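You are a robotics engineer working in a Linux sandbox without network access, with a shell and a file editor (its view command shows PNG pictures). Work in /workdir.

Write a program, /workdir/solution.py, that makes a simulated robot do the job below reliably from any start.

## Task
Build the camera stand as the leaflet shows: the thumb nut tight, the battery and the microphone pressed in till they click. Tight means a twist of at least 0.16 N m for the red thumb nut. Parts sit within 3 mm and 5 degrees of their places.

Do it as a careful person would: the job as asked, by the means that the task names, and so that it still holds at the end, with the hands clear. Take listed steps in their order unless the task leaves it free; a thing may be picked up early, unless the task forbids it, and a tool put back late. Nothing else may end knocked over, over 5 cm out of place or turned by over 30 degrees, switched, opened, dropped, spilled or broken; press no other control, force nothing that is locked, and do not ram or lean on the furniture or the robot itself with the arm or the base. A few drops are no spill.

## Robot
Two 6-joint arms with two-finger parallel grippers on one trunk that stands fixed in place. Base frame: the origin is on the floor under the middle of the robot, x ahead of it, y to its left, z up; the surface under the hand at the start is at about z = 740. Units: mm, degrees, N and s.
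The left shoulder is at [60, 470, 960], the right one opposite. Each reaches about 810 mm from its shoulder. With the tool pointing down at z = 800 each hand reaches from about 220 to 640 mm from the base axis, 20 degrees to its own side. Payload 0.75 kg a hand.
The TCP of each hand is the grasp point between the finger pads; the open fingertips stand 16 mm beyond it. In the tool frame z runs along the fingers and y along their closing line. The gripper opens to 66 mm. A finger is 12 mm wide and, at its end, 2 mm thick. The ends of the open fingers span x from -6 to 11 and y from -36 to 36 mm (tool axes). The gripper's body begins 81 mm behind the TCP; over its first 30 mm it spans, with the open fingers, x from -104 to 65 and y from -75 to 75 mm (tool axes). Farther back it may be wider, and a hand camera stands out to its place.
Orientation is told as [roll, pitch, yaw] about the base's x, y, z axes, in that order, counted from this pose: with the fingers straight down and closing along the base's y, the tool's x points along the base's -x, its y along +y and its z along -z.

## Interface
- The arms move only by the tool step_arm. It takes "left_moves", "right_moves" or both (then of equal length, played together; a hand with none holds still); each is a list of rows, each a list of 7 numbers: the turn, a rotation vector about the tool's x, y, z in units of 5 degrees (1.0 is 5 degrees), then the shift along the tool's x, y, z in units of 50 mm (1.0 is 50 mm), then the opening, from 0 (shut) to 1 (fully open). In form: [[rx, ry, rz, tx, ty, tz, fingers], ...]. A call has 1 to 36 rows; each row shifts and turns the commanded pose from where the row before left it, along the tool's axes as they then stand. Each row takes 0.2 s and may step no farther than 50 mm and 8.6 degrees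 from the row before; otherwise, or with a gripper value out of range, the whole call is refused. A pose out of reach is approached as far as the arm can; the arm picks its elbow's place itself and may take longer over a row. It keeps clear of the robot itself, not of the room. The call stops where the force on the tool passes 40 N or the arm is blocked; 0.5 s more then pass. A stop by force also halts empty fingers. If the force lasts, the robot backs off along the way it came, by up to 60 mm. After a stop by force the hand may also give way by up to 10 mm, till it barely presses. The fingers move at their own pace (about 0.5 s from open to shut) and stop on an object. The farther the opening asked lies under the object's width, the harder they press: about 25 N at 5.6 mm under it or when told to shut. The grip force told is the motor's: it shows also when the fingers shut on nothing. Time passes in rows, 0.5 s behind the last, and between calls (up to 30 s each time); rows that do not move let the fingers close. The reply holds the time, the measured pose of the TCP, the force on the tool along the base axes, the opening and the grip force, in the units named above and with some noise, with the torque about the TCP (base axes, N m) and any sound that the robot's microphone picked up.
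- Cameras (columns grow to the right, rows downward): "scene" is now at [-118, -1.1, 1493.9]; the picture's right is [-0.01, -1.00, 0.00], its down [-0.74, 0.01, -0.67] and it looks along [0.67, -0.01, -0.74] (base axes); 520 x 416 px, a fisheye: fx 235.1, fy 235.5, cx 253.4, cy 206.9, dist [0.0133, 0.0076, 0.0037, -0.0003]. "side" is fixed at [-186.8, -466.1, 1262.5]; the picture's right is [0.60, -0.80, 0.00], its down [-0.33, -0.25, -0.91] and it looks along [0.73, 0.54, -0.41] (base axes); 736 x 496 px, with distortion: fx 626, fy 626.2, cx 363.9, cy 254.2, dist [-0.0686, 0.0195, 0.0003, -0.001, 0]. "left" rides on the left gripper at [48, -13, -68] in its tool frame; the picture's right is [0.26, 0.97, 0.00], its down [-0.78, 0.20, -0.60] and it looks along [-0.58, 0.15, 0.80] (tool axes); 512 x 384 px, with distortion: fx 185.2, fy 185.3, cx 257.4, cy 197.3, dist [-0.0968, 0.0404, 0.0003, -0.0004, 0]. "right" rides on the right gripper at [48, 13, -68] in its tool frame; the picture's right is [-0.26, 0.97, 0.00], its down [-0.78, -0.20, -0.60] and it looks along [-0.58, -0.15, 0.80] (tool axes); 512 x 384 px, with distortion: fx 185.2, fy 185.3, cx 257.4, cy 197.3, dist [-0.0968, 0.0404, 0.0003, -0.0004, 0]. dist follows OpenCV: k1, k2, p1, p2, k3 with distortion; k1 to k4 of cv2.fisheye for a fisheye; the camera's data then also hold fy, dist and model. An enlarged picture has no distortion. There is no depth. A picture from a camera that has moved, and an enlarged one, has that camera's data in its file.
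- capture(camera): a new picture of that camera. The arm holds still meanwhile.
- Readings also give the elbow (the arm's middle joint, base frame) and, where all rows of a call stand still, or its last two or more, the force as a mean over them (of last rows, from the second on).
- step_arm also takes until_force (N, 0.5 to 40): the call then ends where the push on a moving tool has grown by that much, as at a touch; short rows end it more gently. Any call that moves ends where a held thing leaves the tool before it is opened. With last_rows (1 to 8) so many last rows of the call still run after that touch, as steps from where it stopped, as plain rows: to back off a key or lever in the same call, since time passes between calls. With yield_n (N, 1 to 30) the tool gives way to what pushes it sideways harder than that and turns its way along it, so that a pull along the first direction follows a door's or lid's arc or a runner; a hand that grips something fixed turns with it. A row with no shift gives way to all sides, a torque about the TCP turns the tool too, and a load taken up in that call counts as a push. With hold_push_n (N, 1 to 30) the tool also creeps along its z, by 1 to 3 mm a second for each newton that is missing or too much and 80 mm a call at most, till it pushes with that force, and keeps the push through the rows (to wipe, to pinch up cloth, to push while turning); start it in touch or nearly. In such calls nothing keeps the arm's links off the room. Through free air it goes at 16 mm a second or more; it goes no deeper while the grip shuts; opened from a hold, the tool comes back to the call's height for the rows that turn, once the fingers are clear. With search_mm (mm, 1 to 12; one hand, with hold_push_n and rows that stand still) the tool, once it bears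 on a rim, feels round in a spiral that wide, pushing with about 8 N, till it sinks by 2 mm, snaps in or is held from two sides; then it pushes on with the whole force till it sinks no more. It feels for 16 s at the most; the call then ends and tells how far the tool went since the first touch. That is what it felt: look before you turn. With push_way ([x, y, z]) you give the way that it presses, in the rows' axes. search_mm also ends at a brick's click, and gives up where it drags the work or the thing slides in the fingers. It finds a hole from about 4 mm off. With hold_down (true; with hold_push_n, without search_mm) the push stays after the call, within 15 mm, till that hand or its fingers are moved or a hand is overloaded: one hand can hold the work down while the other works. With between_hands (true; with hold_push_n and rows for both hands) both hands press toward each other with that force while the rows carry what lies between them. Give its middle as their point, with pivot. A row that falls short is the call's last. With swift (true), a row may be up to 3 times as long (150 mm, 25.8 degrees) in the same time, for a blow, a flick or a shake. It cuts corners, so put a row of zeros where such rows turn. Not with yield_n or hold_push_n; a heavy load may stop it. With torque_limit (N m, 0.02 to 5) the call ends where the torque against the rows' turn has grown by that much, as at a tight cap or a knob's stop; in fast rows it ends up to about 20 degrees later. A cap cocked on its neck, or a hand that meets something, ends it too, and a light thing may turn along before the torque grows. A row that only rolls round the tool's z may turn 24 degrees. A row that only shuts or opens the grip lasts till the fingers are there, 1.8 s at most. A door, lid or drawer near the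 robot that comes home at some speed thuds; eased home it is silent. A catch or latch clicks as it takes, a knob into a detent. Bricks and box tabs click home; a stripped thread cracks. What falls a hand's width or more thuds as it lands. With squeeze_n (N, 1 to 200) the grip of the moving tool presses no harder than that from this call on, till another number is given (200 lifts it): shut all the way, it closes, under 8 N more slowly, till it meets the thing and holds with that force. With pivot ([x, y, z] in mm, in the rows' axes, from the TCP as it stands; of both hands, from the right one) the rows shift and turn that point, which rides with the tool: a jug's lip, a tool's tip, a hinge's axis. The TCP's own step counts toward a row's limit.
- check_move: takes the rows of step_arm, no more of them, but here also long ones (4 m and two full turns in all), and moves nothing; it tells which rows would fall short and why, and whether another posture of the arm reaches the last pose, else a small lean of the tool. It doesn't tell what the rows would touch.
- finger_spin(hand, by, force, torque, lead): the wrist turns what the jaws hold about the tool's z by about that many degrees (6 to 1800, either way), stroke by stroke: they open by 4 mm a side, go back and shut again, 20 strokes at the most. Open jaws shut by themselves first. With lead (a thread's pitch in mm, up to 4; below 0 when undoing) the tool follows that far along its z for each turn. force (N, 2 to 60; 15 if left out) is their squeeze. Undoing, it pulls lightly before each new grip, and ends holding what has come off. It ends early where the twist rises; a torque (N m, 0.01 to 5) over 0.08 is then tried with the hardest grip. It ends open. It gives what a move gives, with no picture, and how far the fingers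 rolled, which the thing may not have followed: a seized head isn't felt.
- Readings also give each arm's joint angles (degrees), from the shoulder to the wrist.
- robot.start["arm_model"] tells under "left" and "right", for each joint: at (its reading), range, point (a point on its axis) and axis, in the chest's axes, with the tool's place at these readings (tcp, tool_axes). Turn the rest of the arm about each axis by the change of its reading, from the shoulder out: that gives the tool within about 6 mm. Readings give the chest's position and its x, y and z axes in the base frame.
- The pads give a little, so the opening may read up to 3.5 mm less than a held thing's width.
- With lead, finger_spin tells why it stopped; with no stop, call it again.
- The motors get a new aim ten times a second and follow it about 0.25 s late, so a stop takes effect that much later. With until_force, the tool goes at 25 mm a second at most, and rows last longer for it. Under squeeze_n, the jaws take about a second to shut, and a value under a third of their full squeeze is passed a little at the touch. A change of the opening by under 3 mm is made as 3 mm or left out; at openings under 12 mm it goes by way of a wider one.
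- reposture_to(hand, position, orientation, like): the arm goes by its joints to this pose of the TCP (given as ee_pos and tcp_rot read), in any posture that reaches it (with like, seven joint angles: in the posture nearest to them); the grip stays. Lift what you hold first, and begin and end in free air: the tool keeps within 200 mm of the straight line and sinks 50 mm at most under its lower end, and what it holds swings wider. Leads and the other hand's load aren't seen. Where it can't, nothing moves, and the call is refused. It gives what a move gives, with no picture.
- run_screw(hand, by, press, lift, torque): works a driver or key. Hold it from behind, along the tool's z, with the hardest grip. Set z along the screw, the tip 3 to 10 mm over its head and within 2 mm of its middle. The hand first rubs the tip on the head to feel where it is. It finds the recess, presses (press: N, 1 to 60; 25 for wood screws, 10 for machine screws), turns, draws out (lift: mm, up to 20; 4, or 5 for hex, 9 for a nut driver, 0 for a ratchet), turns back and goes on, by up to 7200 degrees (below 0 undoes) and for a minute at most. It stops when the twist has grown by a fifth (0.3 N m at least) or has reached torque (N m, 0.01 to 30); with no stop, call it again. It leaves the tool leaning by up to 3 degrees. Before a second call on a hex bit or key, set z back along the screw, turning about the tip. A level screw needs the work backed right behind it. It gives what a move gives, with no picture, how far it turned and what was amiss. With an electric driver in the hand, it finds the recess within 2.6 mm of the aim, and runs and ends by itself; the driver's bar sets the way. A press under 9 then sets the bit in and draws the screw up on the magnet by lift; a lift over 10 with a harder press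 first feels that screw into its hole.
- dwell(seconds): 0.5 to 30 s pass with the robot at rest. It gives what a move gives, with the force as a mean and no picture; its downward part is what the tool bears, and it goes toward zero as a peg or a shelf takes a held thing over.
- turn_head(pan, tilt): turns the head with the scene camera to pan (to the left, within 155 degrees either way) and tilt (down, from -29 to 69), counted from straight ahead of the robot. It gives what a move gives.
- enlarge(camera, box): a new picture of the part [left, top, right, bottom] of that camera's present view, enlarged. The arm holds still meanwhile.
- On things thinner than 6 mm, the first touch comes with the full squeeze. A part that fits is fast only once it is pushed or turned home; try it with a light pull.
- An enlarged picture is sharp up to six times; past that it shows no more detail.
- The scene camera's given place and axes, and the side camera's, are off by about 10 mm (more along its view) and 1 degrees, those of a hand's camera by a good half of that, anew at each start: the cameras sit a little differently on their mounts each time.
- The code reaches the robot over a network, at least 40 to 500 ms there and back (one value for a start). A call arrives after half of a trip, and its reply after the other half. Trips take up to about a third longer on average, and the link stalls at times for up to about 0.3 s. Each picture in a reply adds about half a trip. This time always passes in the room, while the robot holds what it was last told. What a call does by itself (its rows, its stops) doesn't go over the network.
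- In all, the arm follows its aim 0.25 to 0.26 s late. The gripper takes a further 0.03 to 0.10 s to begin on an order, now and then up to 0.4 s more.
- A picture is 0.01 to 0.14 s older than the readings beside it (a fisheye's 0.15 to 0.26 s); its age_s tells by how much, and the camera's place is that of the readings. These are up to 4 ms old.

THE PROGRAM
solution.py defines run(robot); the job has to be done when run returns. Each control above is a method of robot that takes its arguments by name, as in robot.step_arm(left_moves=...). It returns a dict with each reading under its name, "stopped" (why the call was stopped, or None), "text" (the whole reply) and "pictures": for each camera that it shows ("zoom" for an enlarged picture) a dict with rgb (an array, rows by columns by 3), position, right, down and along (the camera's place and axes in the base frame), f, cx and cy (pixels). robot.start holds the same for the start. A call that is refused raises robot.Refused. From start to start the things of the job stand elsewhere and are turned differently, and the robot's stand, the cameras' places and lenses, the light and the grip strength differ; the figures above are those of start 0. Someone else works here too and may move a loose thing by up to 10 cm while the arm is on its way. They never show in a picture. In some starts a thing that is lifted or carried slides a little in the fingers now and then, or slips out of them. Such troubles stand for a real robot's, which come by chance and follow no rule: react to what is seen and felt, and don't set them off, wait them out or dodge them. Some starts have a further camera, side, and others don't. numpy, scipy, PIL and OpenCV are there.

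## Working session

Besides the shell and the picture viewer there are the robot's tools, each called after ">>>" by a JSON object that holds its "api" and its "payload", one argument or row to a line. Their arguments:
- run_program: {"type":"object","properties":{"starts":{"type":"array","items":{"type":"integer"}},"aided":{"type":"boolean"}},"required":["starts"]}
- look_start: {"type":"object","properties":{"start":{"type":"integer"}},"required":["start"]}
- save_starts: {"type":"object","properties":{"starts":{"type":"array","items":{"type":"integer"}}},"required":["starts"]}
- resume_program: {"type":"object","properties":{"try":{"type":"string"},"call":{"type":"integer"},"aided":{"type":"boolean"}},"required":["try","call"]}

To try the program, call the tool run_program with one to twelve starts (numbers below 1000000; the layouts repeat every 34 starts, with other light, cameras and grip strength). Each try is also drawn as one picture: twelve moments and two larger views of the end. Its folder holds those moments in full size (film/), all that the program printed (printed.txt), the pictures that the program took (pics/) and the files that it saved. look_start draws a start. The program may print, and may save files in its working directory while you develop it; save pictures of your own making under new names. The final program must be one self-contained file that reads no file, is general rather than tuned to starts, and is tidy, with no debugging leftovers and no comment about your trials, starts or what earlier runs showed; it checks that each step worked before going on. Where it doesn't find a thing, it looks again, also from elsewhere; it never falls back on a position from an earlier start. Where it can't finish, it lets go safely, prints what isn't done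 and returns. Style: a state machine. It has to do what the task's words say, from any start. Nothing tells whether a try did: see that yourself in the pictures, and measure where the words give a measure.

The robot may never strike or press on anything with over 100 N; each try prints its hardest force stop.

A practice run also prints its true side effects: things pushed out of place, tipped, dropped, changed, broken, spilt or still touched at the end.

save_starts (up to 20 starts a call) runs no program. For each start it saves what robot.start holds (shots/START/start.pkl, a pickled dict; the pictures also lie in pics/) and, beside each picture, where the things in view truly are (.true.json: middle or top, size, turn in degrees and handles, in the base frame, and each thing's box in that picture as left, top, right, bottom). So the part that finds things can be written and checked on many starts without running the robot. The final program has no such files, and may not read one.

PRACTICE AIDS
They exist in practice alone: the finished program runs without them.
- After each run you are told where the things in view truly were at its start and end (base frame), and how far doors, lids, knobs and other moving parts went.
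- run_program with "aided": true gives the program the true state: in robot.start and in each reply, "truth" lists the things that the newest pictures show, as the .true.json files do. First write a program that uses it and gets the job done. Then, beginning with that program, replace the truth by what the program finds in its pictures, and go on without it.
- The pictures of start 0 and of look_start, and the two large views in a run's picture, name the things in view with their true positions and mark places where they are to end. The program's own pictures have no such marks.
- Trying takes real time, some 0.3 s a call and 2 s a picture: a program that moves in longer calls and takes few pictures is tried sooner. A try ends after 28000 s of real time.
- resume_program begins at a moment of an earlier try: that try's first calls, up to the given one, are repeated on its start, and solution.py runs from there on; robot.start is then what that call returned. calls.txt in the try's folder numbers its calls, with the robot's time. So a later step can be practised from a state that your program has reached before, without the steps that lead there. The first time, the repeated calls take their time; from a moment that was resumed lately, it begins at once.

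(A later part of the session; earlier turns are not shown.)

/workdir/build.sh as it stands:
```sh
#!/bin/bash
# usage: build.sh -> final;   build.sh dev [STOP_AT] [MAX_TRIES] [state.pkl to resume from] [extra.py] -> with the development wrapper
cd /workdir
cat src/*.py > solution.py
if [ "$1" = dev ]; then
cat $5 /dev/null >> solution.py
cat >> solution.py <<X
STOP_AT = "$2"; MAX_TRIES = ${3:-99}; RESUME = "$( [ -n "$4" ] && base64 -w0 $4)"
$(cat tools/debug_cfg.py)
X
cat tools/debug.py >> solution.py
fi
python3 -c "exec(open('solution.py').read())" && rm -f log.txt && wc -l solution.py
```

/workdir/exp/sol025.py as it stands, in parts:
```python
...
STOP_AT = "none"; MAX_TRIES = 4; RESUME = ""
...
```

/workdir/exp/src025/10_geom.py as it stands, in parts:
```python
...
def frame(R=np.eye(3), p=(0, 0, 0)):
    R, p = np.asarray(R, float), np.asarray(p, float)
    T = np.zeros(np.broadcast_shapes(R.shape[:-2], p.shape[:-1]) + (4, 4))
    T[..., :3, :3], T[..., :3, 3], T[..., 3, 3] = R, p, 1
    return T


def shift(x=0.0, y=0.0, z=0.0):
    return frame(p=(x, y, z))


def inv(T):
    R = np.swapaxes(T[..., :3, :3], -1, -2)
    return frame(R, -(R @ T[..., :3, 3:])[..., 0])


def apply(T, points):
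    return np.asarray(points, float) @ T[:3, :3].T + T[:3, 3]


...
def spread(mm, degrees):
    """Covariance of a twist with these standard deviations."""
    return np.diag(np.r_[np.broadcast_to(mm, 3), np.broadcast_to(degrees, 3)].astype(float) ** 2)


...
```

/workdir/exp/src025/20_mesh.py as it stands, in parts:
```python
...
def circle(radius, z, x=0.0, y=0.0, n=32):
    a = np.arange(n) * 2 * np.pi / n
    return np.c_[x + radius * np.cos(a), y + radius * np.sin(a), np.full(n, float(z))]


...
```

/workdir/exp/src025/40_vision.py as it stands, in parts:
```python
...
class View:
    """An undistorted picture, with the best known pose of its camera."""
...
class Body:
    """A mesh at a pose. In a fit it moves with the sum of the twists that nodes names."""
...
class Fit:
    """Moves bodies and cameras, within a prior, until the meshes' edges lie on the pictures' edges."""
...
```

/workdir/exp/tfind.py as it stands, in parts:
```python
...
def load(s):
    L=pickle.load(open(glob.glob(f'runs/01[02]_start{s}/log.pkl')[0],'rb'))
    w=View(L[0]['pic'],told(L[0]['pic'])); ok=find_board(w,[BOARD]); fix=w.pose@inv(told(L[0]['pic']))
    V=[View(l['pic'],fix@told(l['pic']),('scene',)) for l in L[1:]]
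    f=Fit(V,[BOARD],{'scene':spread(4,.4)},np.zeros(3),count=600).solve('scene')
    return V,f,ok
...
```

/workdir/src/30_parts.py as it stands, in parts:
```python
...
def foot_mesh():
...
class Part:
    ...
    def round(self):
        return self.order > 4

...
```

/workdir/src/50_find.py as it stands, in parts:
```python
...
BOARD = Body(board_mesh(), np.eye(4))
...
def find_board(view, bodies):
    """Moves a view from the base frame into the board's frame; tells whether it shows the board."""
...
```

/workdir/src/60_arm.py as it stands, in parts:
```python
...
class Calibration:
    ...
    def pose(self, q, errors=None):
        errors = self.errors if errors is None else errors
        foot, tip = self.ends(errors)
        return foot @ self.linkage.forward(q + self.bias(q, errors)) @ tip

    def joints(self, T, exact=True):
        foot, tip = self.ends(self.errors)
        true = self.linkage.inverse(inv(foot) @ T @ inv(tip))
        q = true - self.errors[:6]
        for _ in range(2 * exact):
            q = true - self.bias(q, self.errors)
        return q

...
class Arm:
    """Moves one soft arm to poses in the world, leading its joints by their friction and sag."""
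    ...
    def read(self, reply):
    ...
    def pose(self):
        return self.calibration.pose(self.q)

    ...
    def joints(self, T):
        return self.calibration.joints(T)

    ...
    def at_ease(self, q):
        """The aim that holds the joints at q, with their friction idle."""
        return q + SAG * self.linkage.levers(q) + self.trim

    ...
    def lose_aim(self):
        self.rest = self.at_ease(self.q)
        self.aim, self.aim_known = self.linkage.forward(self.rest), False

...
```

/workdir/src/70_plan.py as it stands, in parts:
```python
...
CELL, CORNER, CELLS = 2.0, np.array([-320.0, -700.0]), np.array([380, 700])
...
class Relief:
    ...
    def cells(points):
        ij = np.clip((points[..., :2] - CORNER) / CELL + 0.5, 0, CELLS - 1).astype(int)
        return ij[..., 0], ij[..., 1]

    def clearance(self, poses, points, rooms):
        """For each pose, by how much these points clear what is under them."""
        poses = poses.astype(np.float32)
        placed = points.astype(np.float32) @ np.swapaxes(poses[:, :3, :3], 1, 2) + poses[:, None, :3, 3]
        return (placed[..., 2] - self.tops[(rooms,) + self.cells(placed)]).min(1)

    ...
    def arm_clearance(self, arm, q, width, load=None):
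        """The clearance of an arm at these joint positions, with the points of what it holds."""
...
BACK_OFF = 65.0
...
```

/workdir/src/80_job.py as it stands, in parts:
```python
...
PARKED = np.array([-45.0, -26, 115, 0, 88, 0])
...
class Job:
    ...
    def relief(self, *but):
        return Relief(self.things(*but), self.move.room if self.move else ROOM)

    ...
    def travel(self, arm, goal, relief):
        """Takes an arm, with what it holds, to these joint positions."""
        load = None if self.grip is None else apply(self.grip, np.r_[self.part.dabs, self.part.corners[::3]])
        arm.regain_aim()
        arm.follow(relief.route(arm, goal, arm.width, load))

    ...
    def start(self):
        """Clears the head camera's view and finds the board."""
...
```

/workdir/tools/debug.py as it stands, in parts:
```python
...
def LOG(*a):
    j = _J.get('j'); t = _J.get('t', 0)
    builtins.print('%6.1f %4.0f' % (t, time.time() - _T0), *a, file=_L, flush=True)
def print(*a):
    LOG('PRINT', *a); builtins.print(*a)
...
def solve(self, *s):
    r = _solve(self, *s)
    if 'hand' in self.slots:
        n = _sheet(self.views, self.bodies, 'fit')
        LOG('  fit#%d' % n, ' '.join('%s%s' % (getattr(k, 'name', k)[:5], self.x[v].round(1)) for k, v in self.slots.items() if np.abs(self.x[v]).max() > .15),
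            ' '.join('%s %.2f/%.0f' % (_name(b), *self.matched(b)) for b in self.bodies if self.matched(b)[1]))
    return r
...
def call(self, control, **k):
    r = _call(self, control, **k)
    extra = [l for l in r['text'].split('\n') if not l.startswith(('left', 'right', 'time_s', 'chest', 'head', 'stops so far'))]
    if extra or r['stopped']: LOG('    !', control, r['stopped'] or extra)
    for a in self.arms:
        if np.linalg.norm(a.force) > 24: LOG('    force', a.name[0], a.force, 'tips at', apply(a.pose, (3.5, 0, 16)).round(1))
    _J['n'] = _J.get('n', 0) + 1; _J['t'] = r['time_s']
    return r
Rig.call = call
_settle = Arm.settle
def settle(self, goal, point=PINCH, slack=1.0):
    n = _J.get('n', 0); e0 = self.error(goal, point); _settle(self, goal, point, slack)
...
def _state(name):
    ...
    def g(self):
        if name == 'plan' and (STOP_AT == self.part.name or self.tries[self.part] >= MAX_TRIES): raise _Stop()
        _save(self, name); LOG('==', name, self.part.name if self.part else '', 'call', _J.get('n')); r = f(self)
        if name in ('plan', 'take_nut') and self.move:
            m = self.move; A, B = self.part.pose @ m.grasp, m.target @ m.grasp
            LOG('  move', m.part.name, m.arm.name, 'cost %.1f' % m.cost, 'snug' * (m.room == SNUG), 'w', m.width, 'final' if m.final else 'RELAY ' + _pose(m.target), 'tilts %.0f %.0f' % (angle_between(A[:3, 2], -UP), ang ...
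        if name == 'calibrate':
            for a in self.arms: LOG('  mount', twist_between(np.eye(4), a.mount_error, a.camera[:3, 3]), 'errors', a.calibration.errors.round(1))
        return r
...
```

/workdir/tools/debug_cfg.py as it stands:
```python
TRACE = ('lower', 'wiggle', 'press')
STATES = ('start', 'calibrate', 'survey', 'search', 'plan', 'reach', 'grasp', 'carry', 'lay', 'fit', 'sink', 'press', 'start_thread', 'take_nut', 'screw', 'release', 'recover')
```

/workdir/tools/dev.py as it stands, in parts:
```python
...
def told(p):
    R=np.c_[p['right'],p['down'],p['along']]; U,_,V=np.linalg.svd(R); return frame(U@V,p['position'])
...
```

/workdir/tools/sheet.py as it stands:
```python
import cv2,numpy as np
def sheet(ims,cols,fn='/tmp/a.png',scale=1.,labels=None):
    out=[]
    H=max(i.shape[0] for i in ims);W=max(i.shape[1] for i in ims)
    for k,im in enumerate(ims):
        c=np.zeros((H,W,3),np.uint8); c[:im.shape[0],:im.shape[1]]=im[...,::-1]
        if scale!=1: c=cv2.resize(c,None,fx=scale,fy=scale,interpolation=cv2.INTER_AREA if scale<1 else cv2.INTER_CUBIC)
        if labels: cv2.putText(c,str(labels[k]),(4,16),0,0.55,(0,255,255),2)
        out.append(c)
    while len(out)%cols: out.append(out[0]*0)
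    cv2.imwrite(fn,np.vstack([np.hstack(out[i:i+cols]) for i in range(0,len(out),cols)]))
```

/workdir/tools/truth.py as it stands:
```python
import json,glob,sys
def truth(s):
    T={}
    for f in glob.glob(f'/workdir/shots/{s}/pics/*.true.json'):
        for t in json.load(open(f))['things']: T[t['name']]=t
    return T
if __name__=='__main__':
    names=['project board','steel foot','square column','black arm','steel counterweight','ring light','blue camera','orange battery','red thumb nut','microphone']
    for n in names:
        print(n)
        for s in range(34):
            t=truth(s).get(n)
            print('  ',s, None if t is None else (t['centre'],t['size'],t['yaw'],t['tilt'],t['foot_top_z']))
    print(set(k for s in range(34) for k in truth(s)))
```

View /tmp/a.png

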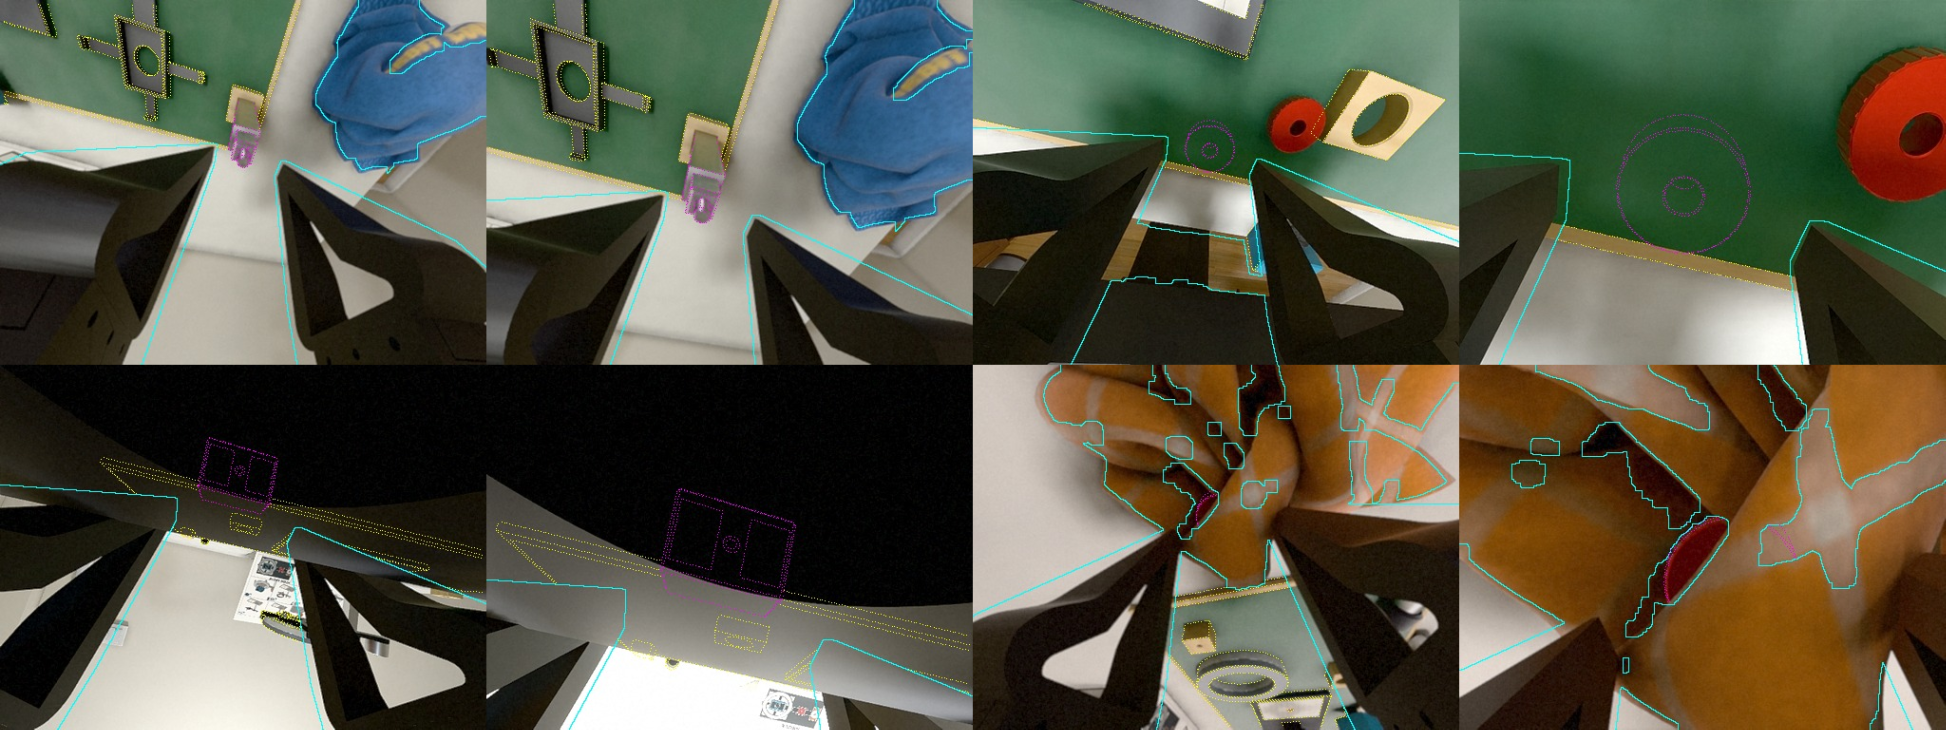

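```bash
cd /workdir && grep -A3 "== plan camera" runs/026_start3/log.txt | cut -c1-200; grep -A12 "held thing left" runs/026_start3/log.txt | grep -v weigh#0 | cut -c1-150 | head -12; grep "find camera" runs/026_start3/log.txt | awk '$5>0.3' | head; python3 - <<'E'
import cv2,glob,numpy as np
f=sorted(glob.glob('runs/026_start3/film/*')); print([x.split('/')[-1] for x in f])
a=cv2.imread('shots/3/pics/000_side.png') if glob.glob('shots/3/pics/000_side.png') else cv2.imread(sorted(glob.glob('shots/3/pics/*scene.png'))[0])
b=cv2.imread(f[8]); c=cv2.imread(sorted(glob.glob('shots/3/pics/*scene.png'))[0])
H=480; cv2.imwrite('/tmp/a.png',np.hstack([cv2.resize(i,(int(i.shape[1]*H/i.shape[0]),H)) for i in (b,c)]))
E
```

```text
1599.8 2398 == plan camera call 493
1599.8 2398   move camera left cost 4.2  w 60 final tilts 45 45 [ 84.  62.  57. -53.  61. 103.] [ 59.  34.  76. -50.  54. -97.]
1599.8 2398 == reach camera call 493
1626.1 2415   fit#149 hand[-0.4 -2.2  3.1 -0.8  1.3  0.2] colum[ 0.6 -0.5 -0.9  0.4  0.3  0.1] arm[-0.   1.4 -2.6  0.8  0.3  0.1] ring [ 0.7  0.6 -1.6  0.2 -0.3 -0. ] brd 0.18/723 foot 0.12/76 arm 0.7
1323.8 2145     ! step_arm stopped in row 6 (right hand): the held thing left the tool; the commanded pose is now the measured one
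1326.4 2145 PRINT Setback: the right arm was stopped: stopped in row 6 (right hand): the held thing left the tool; the commanded pose is now the measu
1326.4 2145 == recover counterweight call 417
1333.7 2149 == survey counterweight call 420
1348.0 2172   find counterweight 0.76 [-121.1 -121.5    9.3] t1.0 y1
1348.0 2172   survey#117
1348.0 2172 == plan counterweight call 423
  98.5  853   find camera 0.50 [-182.4 -220.1   21.3] t90.0 y-98
2054.0 2656   find camera 0.32 [-182.2 -197.7   34.1] t90.0 y79
2256.6 2767   find camera 0.33 [-217.3 -229.1   29.2] t90.8 y101
2301.0 2796   find camera 0.48 [-182.7 -219.9   21.3] t89.7 y-98
['00_0s.png', '01_63s.png', '02_137s.png', '03_224s.png', '04_368s.png', '05_527s.png', '06_812s.png', '07_1073s.png', '08_1324s.png', '09_1634s.png', '10_1915s.png', '11_2303s.png']
```

View /tmp/a.png

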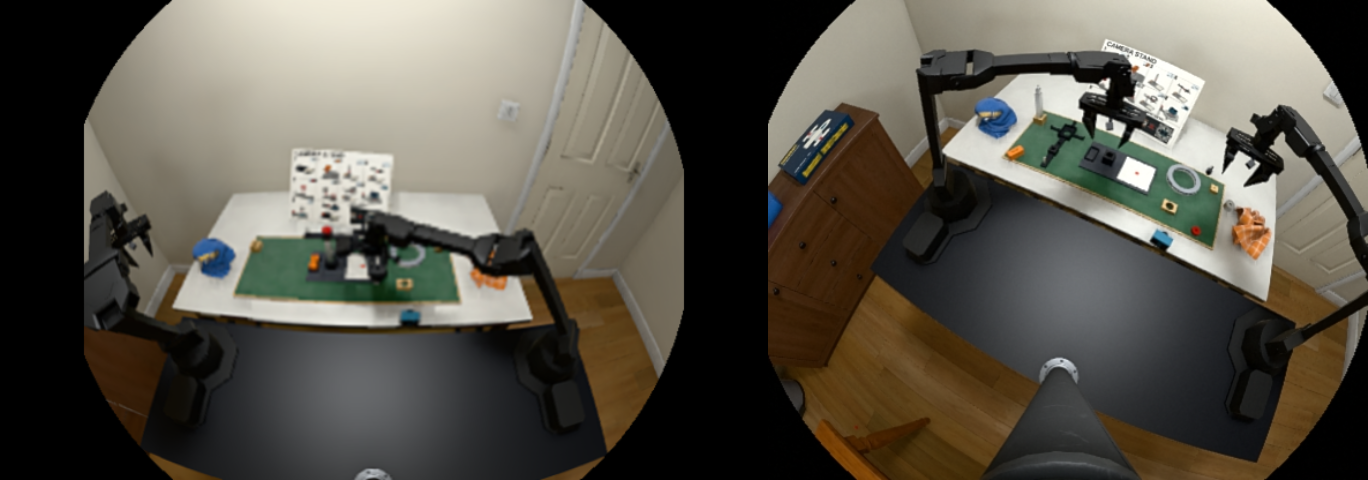

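```bash
cd /workdir && cat > /tmp/t3.py <<'E'
exec(open('/workdir/tools/dev.py').read())
ims=[]
for s in (3,0,5):
    st=pickle.load(open(f'shots/{s}/start.pkl','rb'))
    for cam in ('scene','side'):
        if cam not in st['pictures']: continue
        p=st['pictures'][cam]; T=told(p); im=cv2.resize(np.clip(255*(p['rgb']/255.)**.5,0,255).astype(np.uint8),None,fx=1.5,fy=1.5,interpolation=cv2.INTER_CUBIC)
        K=np.array([[p['f'],0,p['cx']-.5],[0,p['fy'],p['cy']-.5],[0,0,1]])
        for z,x1,col in ((833,170,(255,0,0)),):
            pts=np.array([(x1,y,z) for y in np.arange(-600,601,20)]+[(x,y,z) for x in np.arange(-160,x1,20) for y in (-600,600)],float); L=apply(inv(T),pts); L=L[L[:,2]>30]
            uv=(cv2.fisheye.projectPoints(L[None],np.zeros(3),np.zeros(3),K,np.array(p['dist']))[0] if cam=='scene' else cv2.projectPoints(L,np.zeros(3),np.zeros(3),K,np.array(p['dist']))[0]).reshape(-1,2)
            for u in uv*1.5:
                if abs(u).max()<3000: cv2.circle(im,tuple(u.astype(int)),1,col,-1)
        ims.append(im)
sheet(ims[:4],2,scale=.8)
E
python3 /tmp/t3.py
```

```text
(no output)
```

View /tmp/a.png

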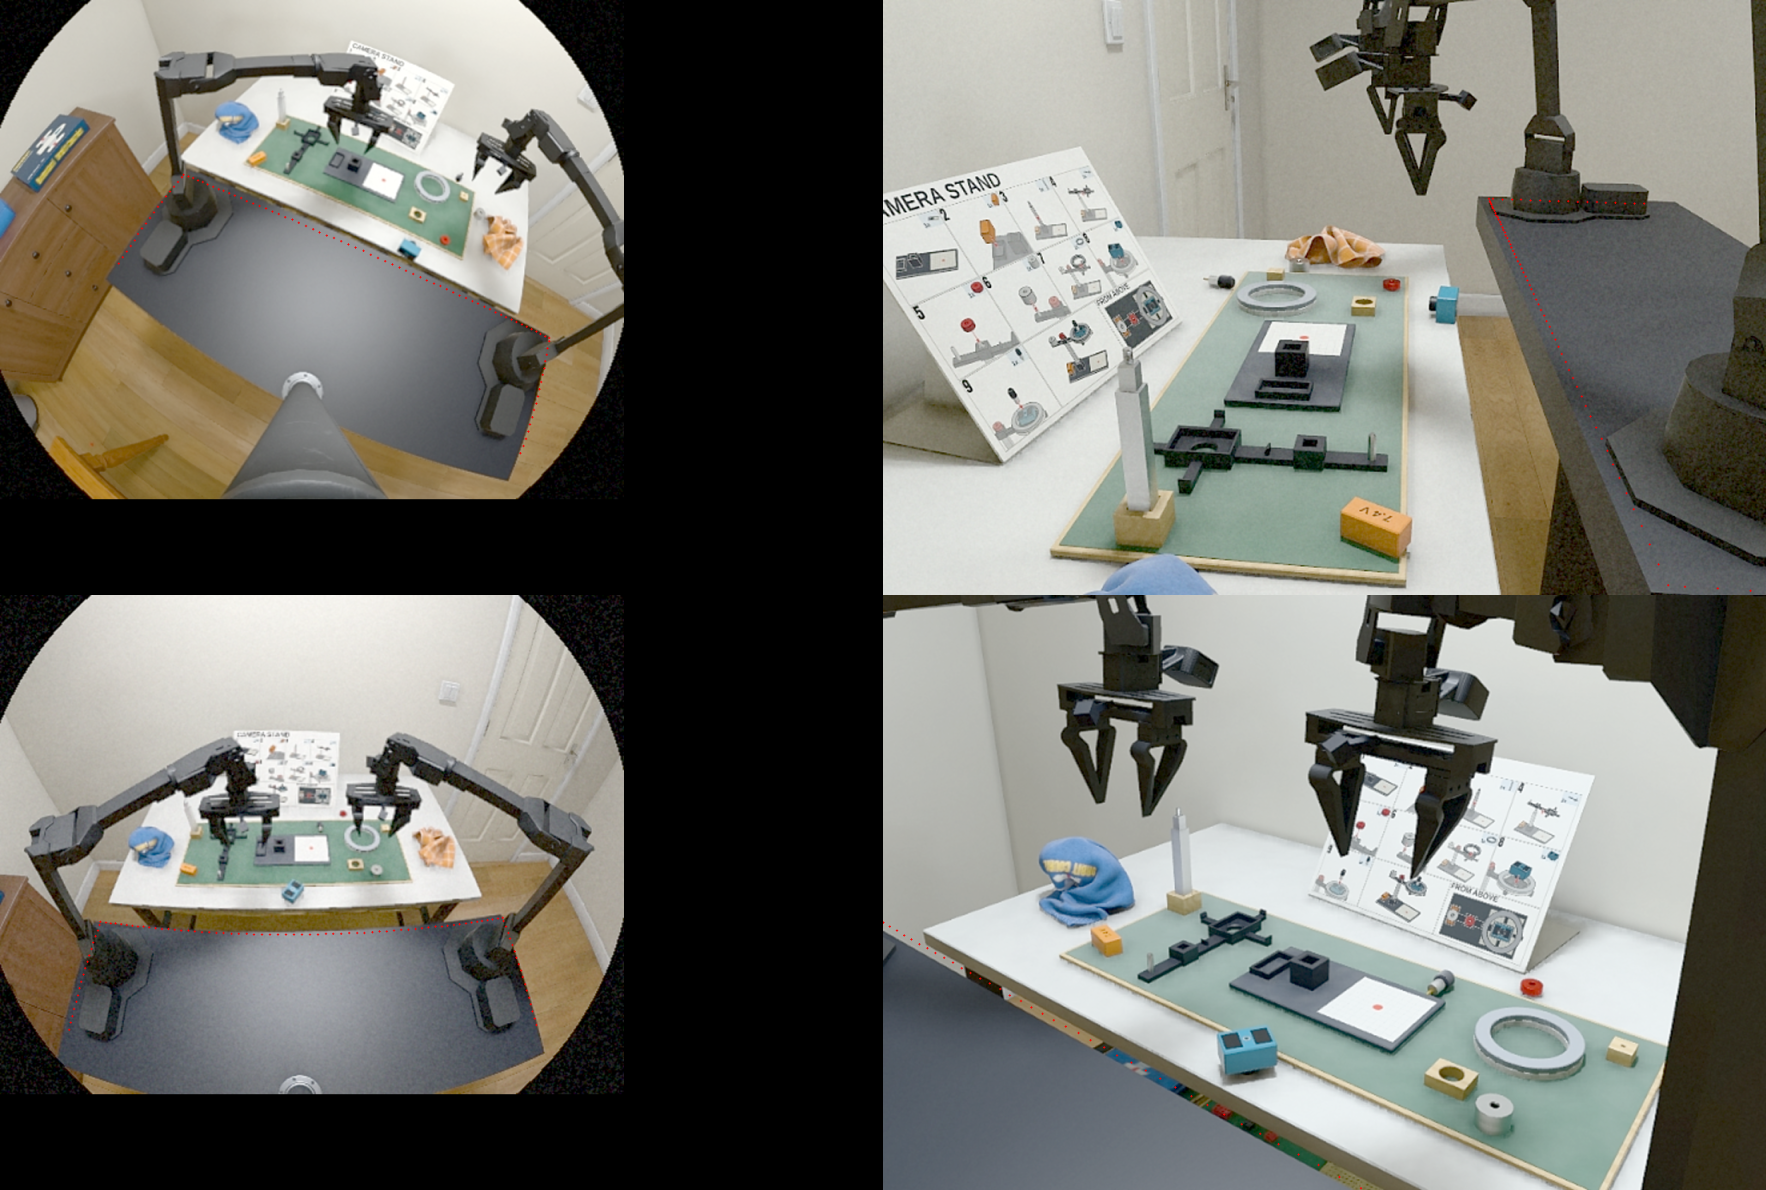

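```bash
cd /workdir && export OMP_NUM_THREADS=1 && python3 - <<'E'
s=open('tools/debug.py').read()
a="    extra = [l for l in r['text'].split('\\n') if not l.startswith(('left', 'right', 'time_s', 'chest', 'head', 'stops so far'))]\n"
assert a in s
s=s.replace(a,"    extra = [l for l in r['text'].split('\\n') if not l.startswith(('left_', 'right_', 'time_s', 'chest', 'head', 'stops so far'))]\n")
s=s.replace("_settle = Arm.settle\n","""_follow = Arm.follow
def follow(self, path, *a, **k):
    _follow(self, path, *a, **k); e = self.rest - self.at_ease(self.q) + self.trim
    if np.abs(e).max() > DRIFT: LOG('  drift', self.name[0], e.round(1), 'q', self.q.round(), 'range', np.min(path, 0).round(), np.max(path, 0).round())
Arm.follow = follow
_settle = Arm.settle
""")
s=s.replace("        if name == 'plan' and (","        if name == STOP_AT or name == 'plan' and (")
open('tools/debug.py','w').write(s)
E
echo "DRIFT = 1.5" >> tools/debug_cfg.py; sed -i 's/DRIFT = 1.5/DRIFT = 0/' tools/debug_cfg.py; ./build.sh dev screw 5 runs/026_start0/s/0224_plan_thum.pkl;  sed -i 's/DRIFT = 0/DRIFT = 1.5/' tools/debug_cfg.py
```

```text
2389 solution.py
```

>>> {"api": "resume_program", "payload": {
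  "try": "026_start0",
  "call": 224
}}

```text
start 0: the program ran to its end; ended at 743 s after 46 calls; force stops 0; side effects: none; picture: runs/027_start0/film.png
truly, at the start (base frame, mm): square column middle [598.0, 372.0, 836.0], turned -90.0 degrees; black arm middle [521.0, 245.0, 767.0], turned 0.0 degrees; steel counterweight middle [411.0, -259.0, 761.0], turned -30.0 degrees; ring light middle [562.0, -237.0, 758.0], turned -85.0 degrees; blue camera middle [339.0, 10.0, 761.0], turned 144.0 degrees; orange battery middle [427.0, 361.0, 762.0], turned -17.0 degrees; red thumb nut middle [703.0, -186.0, 747.0], turned 23.0 degrees; microphone middle [612.0, -89.0, 761.0], turned 179.0 degrees; steel foot middle [518.0, 13.0, 771.0], turned -90.0 degrees; project board middle [523.0, 10.0, 759.0], turned -90.0 degrees
truly, at the end (base frame, mm): square column middle [518.0, 54.0, 846.0], turned 0.0 degrees; black arm middle [518.0, 3.0, 916.0], turned -90.0 degrees; steel counterweight middle [411.0, -259.0, 761.0], turned -30.0 degrees; ring light middle [562.0, -237.0, 758.0], turned -85.0 degrees; blue camera middle [339.0, 10.0, 761.0], turned 144.0 degrees; orange battery middle [518.0, 117.0, 772.0], turned 90.0 degrees; red thumb nut middle [518.0, 53.0, 937.0], turned 61.0 degrees; microphone middle [463.0, -318.0, 761.0], turned -180.0 degrees; steel foot middle [518.0, 13.0, 771.0], turned -90.0 degrees; project board middle [523.0, 10.0, 759.0], turned -90.0 degrees; leaflet middle [858.0, 40.0, 873.0], turned -96.0 degrees
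seated ['foot', 'batt', 'colu', 'arm'] tries [0, 0, 0, 0, 2, 0, 0, 0, 0] real 483
```

```bash
cd /workdir && grep -E "drift|==|!|force" runs/027_start0/log.txt | cut -c1-220 | sed 's/  */ /g'; grep -E "micro" runs/026_start0/log.txt | grep -E "find|weigh" | cut -c1-100 | head -20
```

```text
 0.0 355 == plan thumb nut call None
 0.0 368 == reach thumb nut call None
 0.0 380 ! step_arm ["right joints allow a turn about the tool's z of: [300.0, -40.0]"]
 627.9 382 ! step_arm ["right joints allow a turn about the tool's z of: [320.0, -20.0]"]
 632.3 382 drift r [-0.1 0.6 -0.5 0. 0.1 0.3] q [ 28. 50. 70. -24. 22. -152.] range [ -45. -26. 69. -24. 22. -152.] [ 28. 50. 114. 0. 89. -0.]
 632.3 388 ! step_arm ["right joints allow a turn about the tool's z of: [330.0, -20.0]"]
 638.5 388 drift r [-0.1 0.6 -0.6 0.3 0. -0.1] q [ 28. 58. 58. -23. 26. -155.] range [ 28. 51. 58. -24. 23. -155.] [ 28. 59. 68. -23. 26. -153.]
 638.5 393 ! step_arm ["right joints allow a turn about the tool's z of: [330.0, -20.0]"]
 643.4 393 drift r [-0.1 0.6 -0.6 0.2 0.2 -0. ] q [ 27. 65. 49. -21. 28. -157.] range [ 27. 60. 49. -23. 26. -157.] [ 28. 65. 56. -21. 28. -155.]
 643.4 394 ! step_arm ["right joints allow a turn about the tool's z of: [330.0, -20.0]"]
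 645.1 394 == grasp thumb nut call 5
 645.1 395 ! step_arm ["right joints allow a turn about the tool's z of: [330.0, -20.0]"]
 646.8 398 ! step_arm ["right joints allow a turn about the tool's z of: [330.0, -10.0]"]
 649.8 398 drift r [-0.1 0.3 -0.7 0.5 0.4 -0.4] q [ 27. 61. 50. -19. 31. -159.] range [ 27. 60. 49. -21. 28. -159.] [ 27. 64. 50. -19. 31. -157.]
 649.8 398 == carry thumb nut call 7
 649.8 407 ! step_arm ["right joints allow a turn about the tool's z of: [240.0, -100.0]"]
 658.5 415 ! step_arm ["right joints allow a turn about the tool's z of: [30.0, -310.0]"]
 666.7 420 ! step_arm ["right joints allow a turn about the tool's z of: [10.0, -330.0]"]
 672.9 420 drift r [-0. 0.9 -1.3 -0. 0.5 0.6] q [ 48. 51. 36. 7. 56. 162.] range [ 27. 32. 35. -19. 33. -165.] [ 48. 60. 50. 6. 65. 164.]
 672.9 424 == fit thumb nut call 10
 672.9 428 ! step_arm ["right joints allow a turn about the tool's z of: [10.0, -340.0]"]
 678.4 428 drift r [-0.2 0.6 -0.9 0.5 0.3 -0.2] q [ 48. 48. 42. 4. 51. 164.] range [ 48. 49. 38. 4. 51. 163.] [ 48. 50. 41. 5. 53. 164.]
 678.4 430 ! step_arm ["right joints allow a turn about the tool's z of: [10.0, -330.0]"]
 680.4 430 drift r [-0.3 0.8 -0.8 0.2 -0. 0.1] q [ 48. 49. 43. 5. 50. 163.] range [ 48. 49. 42. 4. 49. 163.] [ 48. 49. 43. 4. 50. 164.]
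 680.4 431 ! step_arm ["right joints allow a turn about the tool's z of: [10.0, -340.0]"]
 682.1 438 ! step_arm ["right joints allow a turn about the tool's z of: [10.0, -340.0]"]
 687.3 440 ! step_arm ["right joints allow a turn about the tool's z of: [10.0, -340.0]"]
 688.9 441 ! step_arm ["right joints allow a turn about the tool's z of: [10.0, -340.0]"]
 690.6 442 ! step_arm ["right joints allow a turn about the tool's z of: [10.0, -340.0]"]
 692.3 444 ! step_arm ["right joints allow a turn about the tool's z of: [10.0, -340.0]"]
 693.9 445 ! step_arm ["right joints allow a turn about the tool's z of: [10.0, -330.0]"]
 695.2 446 ! step_arm ["right joints allow a turn about the tool's z of: [10.0, -330.0]"]
 696.4 448 ! step_arm ["right joints allow a turn about the tool's z of: [10.0, -330.0]"]
 697.7 450 ! step_arm ["right joints allow a turn about the tool's z of: [10.0, -330.0]"]
 698.9 452 ! step_arm ["right joints allow a turn about the tool's z of: [10.0, -330.0]"]
 700.2 454 ! step_arm ["right joints allow a turn about the tool's z of: [10.0, -330.0]"]
 701.5 456 ! step_arm ["right joints allow a turn about the tool's z of: [10.0, -330.0]"]
 702.8 458 ! step_arm ["right joints allow a turn about the tool's z of: [10.0, -330.0]"]
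 704.1 460 ! step_arm ["right joints allow a turn about the tool's z of: [10.0, -330.0]"]
 705.3 460 == start_thread thumb nut call 27
 705.3 462 ! step_arm ["right joints allow a turn about the tool's z of: [0.0, -350.0]"]
 706.8 464 ! step_arm ["right joints allow a turn about the tool's z of: [0.0, -340.0]"]
 708.1 466 ! step_arm ["right joints allow a turn about the tool's z of: [0.0, -340.0]"]
 709.9 468 ! step_arm ["right joints allow a turn about the tool's z of: [0.0, -340.0]"]
 713.4 468 drift r [ 0.7 0.3 0.2 -2.5 -0.8 3.4] q [ 48. 36. 58. 3. 47. 168.] range [ 49. 35. 48. -0. 46. 172.] [ 49. 47. 59. -0. 46. 172.]
 713.4 468 == take_nut thumb nut call 31
 713.4 472 ! step_arm ["right joints allow a turn about the tool's z of: [120.0, -220.0]"]
 721.8 475 ! step_arm ["right joints allow a turn about the tool's z of: [170.0, -170.0]"]
 726.7 475 drift r [-1.8 -4.3 3.8 0.1 0.8 0.2] q [-43. -21. 111. 0. 87. -0.] range [-45. -26. 58. 0. 47. 0.] [ 48. 36. 115. 3. 88. 168.]
 726.7 479 ! step_arm ["left joints allow a turn about the tool's z of: [240.0, -110.0]"]
 735.2 481 ! step_arm ["left joints allow a turn about the tool's z of: [250.0, -90.0]"]
 739.7 481 drift l [ 0.1 -0. -0. -0. -0.1 -0.3] q [ 59. 49. 33. -41. 88. 77.] range [-46. -26. 34. -41. 87. -0.] [ 59. 49. 115. 1. 88. 77.]
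 739.7 483 ! step_arm ["left joints allow a turn about the tool's z of: [250.0, -90.0]"]
 742.5 483 drift l [ 0.1 -0.3 0.3 -0.1 -0.1 -0.5] q [ 56. 51. 37. -41. 82. 78.] range [ 56. 49. 34. -41. 81. 77.] [ 59. 50. 38. -41. 86. 78.]
 100.7  981   find microphone 0.64 [ 58.  -99.2  21. ] t90.1 y-9
 146.6 1025   weigh#19 microphone 0.62 [  57.8 -102.    22.6] t89.9 y-93 moved 3.2 1.4
 155.5 1034   weigh#21 microphone 0.64 [  58.3 -102.7   22.2] t90.6 y-25 moved 0.9 0.7
 204.2 1091   weigh#0 microphone 0.51 [ -61.1 -297.8   22.7] t90.7 y-75 moved 4.3 0.8
 329.3 1225   weigh#0 microphone 0.52 [ -61.  -297.9   22.6] t90.6 y-61 moved 4.3 0.7
 465.8 1357   weigh#0 microphone 0.50 [ -61.  -297.6   23.2] t91.9 y-89 moved 4.4 2.0
 599.6 1489   weigh#0 microphone 0.52 [ -61.1 -297.7   22.8] t90.9 y-74 moved 4.3 1.0
1401.7 2350   weigh#0 microphone 0.51 [ -60.7 -297.9   23. ] t90.9 y-69 moved 4.5 0.9
1464.5 2396   weigh#0 microphone 0.01 [ -60.  -294.4   21.3] t90.3 y-93 moved 0.5 0.4
1464.5 2409   find microphone 0.58 [ -49.3 -217.7   20.9] t90.0 y-75
1524.0 2448   weigh#0 microphone 0.57 [ -49.2 -217.8   20.9] t89.7 y71 moved 0.1 0.3
1570.2 2480   weigh#0 microphone 0.56 [ -49.2 -217.7   20.9] t89.6 y73 moved 0.1 0.4
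1613.2 2511   weigh#0 microphone 0.55 [ -49.2 -217.7   20.9] t89.7 y76 moved 0.1 0.3
1654.6 2541   weigh#0 microphone 0.56 [ -49.2 -217.7   20.9] t89.6 y76 moved 0.2 0.4
1654.6 2542 END {'foot': '[0. 0. 0.] t0.0 y0', 'battery': '[ -5.  106.9  19. ] t0.0 y0', 'column': '
```

```bash
cd /workdir && export OMP_NUM_THREADS=1 && cat > tools/ed.py <<'E'
class Ed:
    def __init__(s,f): s.f='/workdir/'+f; s.s=open(s.f).read()
    def __call__(s,a,b,n=1):
        assert s.s.count(a)>=1,('missing',a)
        if n: assert s.s.count(a)==n,(a,s.s.count(a))
        s.s=s.s.replace(a,b); open(s.f,'w').write(s.s); return s
    def between(s,a,b,new):
        assert s.s.count(a)==1,(a,s.s.count(a)); i=s.s.index(a); j=s.s.index(b,i+len(a)) if b else len(s.s)
        s.s=s.s[:i]+new+s.s[j:]; open(s.f,'w').write(s.s); return s
E
python3 - <<'E'
exec(open('tools/ed.py').read())
e=Ed('src/60_arm.py')
e("JOINT_RANGE = np.array([[-60, -90, 30, -150, 14, -168], [130, 68, 160, 150, 118, 168]], float)\n",
"""# The range that moves are planned in, and the one that the motors accept.
JOINT_RANGE = np.array([[-60, -90, 30, -150, 14, -165], [130, 68, 160, 150, 118, 165]], float)
JOINT_LIMITS = np.array([[-170, -98, 15, -168, -100, -168], [170, 70, 175, 168, 124, 168]], float)
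""")
e("        self.rest, rows = np.array(aims[-1]), []\n","        aims = np.clip(aims, *JOINT_LIMITS)\n        self.rest, rows = aims[-1], []\n")
e=Ed('src/70_plan.py')
e("CELL, CORNER,","# The front edge of the robot's platform, with some room: x and z in the base frame.\nPLATFORM = 198.0, 846.0\nCELL, CORNER,")
e('''        return np.minimum(self.clearance(poses, points, rooms),
                          (forearm[..., 2] - self.tops[(3,) + self.cells(forearm)] - 15).min(1))
''','''        in_base = inv(arm.calibration.base) @ poses
        ahead, above = (in_base[:, k, :3] @ points.T + in_base[:, k, 3:] - edge for k, edge in zip((0, 2), PLATFORM))
        return np.min([self.clearance(poses, points, rooms),
                       (forearm[..., 2] - self.tops[(3,) + self.cells(forearm)] - 15).min(1),
                       np.maximum(ahead, above + np.clip(ahead, -60, 0)).min(1)], 0)
''')
e('''            clear = relief.arm_clearance(arm, arm.joints(tools[live]), width)
''','''            clear = np.minimum(*(relief.arm_clearance(arm, arm.joints(tools[live] @ shift(z=-back)), width)
                                 for back in (0, BACK_OFF)))
''')
e=Ed('src/80_job.py')
e('''            self.travel(arm, PARKED, self.relief())
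''','''            self.travel(arm, PARKED, self.relief())
            arm.lose_aim()
''')
e=Ed('tools/debug.py')
e("'stops so far'))]","'stops so far')) and 'joints allow' not in l]")
E
ls runs/026_start2/pics | head -8; grep reposture runs/026_start3/calls.txt | head -3; grep -A1 -m1 reposture runs/026_start3/calls.txt; head -c 600 runs/026_start2/pics/$(ls runs/026_start2/pics | grep json | sed -n 3p); df -h /workdir | tail -1
```

```text
000_left.json
000_left.png
000_right.json
000_right.png
000_scene.json
000_scene.png
000_side.json
000_side.png
1 3.9 s reposture_to
3 11.7 s reposture_to
537 1335.0 s reposture_to
1 3.9 s reposture_to
2 10.7 s step_arm
{"position": [-124.6, 17.4, 1487.4], "right": [0.2064, -0.9785, 0.0], "down": [-0.7725, -0.163, -0.6137], "along": [0.6005, 0.1267, -0.7895], "f": 235.1, "cx": 253.4, "cy": 206.9, "fy": 235.5, "dist": [0.0133, 0.0076, 0.0037, -0.0003], "model": "fisheye", "age_s": 0.19}/dev/vda        252G  3.2G   78G   4% /
```

```bash
cd /workdir && export OMP_NUM_THREADS=1 && ls runs/026_start2/pics | grep png | sed -n 5,24p | tr '\n' ' '; cat > exp/mkbench.py <<'E'
exec(open('/workdir/exp/tfind.py').read().split("if __name__")[0])
os.makedirs('exp/bench',exist_ok=True)
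def rd(f):
    p=json.load(open(f[:-3]+'json')); p['rgb']=cv2.imread(f)[...,::-1].copy(); return p
def make(name,s,pics):
    w=View(pics[0],told(pics[0])); foot=Body(foot_mesh(),np.eye(4)); ok=find_board(w,[BOARD,foot]); fix=w.pose@inv(told(pics[0]))
    V=[View(p,fix@told(p),('scene',)) for p in pics[1:4]]
    Fit(V,[BOARD,foot],{'scene':spread(4,.4)},np.zeros(3),count=600).solve('scene')
    pickle.dump((s,[(dict(rgb=v.rgb,f=v.f,cx=v.centre[0]+.5,cy=v.centre[1]+.5),v.pose) for v in V]),open(f'exp/bench/{name}.pkl','wb')); print(name,ok,end='; ',flush=True)
for a in sys.argv[1:]:
    if '_' in a: s=int(a.split('start')[1]); make(a,s,[rd(f) for f in sorted(glob.glob(f'runs/{a}/pics/*zoom*.png'))[:4]])
    else: make('L%02d'%int(a),int(a),[l['pic'] for l in pickle.load(open(glob.glob(f'runs/01[02]_start{a}/log.pkl')[0],'rb'))])
E
(python3 exp/mkbench.py $(seq 0 16) > /tmp/o1 2>&1 &  python3 exp/mkbench.py $(seq 17 33) > /tmp/o2 2>&1; wait); tail -n 3 /tmp/o1 /tmp/o2
```

```text
008_scene.png 009_zoom.png 010_zoom.png 011_zoom.png 012_zoom.png 015_zoom.png 016_zoom.png 018_zoom.png 019_zoom.png 022_zoom.png 023_zoom.png 031_zoom.png 033_zoom.png 035_zoom.png 036_zoom.png 040_zoom.png 041_zoom.png 045_zoom.png 046_zoom.png 047_zoom.png ==> /tmp/o1 <==
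    else: make('L%02d'%int(a),int(a),[l['pic'] for l in pickle.load(open(glob.glob(f'runs/01[02]_start{a}/log.pkl')[0],'rb'))])
                                                                         ~~~~~~~~~~~~~~~~~~~~~~~~~~~~~~~~~~~~~~~~~~^^^
IndexError: list index out of range

==> /tmp/o2 <==
    else: make('L%02d'%int(a),int(a),[l['pic'] for l in pickle.load(open(glob.glob(f'runs/01[02]_start{a}/log.pkl')[0],'rb'))])
                                                                         ~~~~~~~~~~~~~~~~~~~~~~~~~~~~~~~~~~~~~~~~~~^^^
IndexError: list index out of range
```

```bash
cd /workdir && export OMP_NUM_THREADS=1 && ls -d runs/01[0-3]* | tr '\n' ' '; ls exp/bench exp/poses | tr '\n' ' '; ls runs/013*/log.pkl
```

```text
runs/010_start0 runs/010_start1 runs/010_start10 runs/010_start11 runs/010_start2 runs/010_start3 runs/010_start4 runs/010_start5 runs/010_start6 runs/010_start7 runs/010_start8 runs/010_start9 runs/011_start0 runs/012_start12 runs/012_start13 runs/012_start14 runs/012_start16 runs/012_start17 runs/012_start18 runs/012_start20 runs/012_start22 runs/012_start23 runs/012_start24 runs/012_start26 runs/012_start27 runs/013_start0 exp/bench: L00.pkl L01.pkl L02.pkl L03.pkl L04.pkl L05.pkl L06.pkl L07.pkl L08.pkl L09.pkl L10.pkl L11.pkl L12.pkl L13.pkl L14.pkl L17.pkl L18.pkl  exp/poses: 0.pkl 1.pkl 10.pkl 11.pkl 12.pkl 13.pkl 14.pkl 16.pkl 17.pkl 18.pkl 2.pkl 20.pkl 22.pkl 23.pkl 24.pkl 26.pkl 27.pkl 3.pkl 4.pkl 5.pkl 6.pkl 7.pkl 8.pkl 9.pkl ls: cannot access 'runs/013*/log.pkl': No such file or directory
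```

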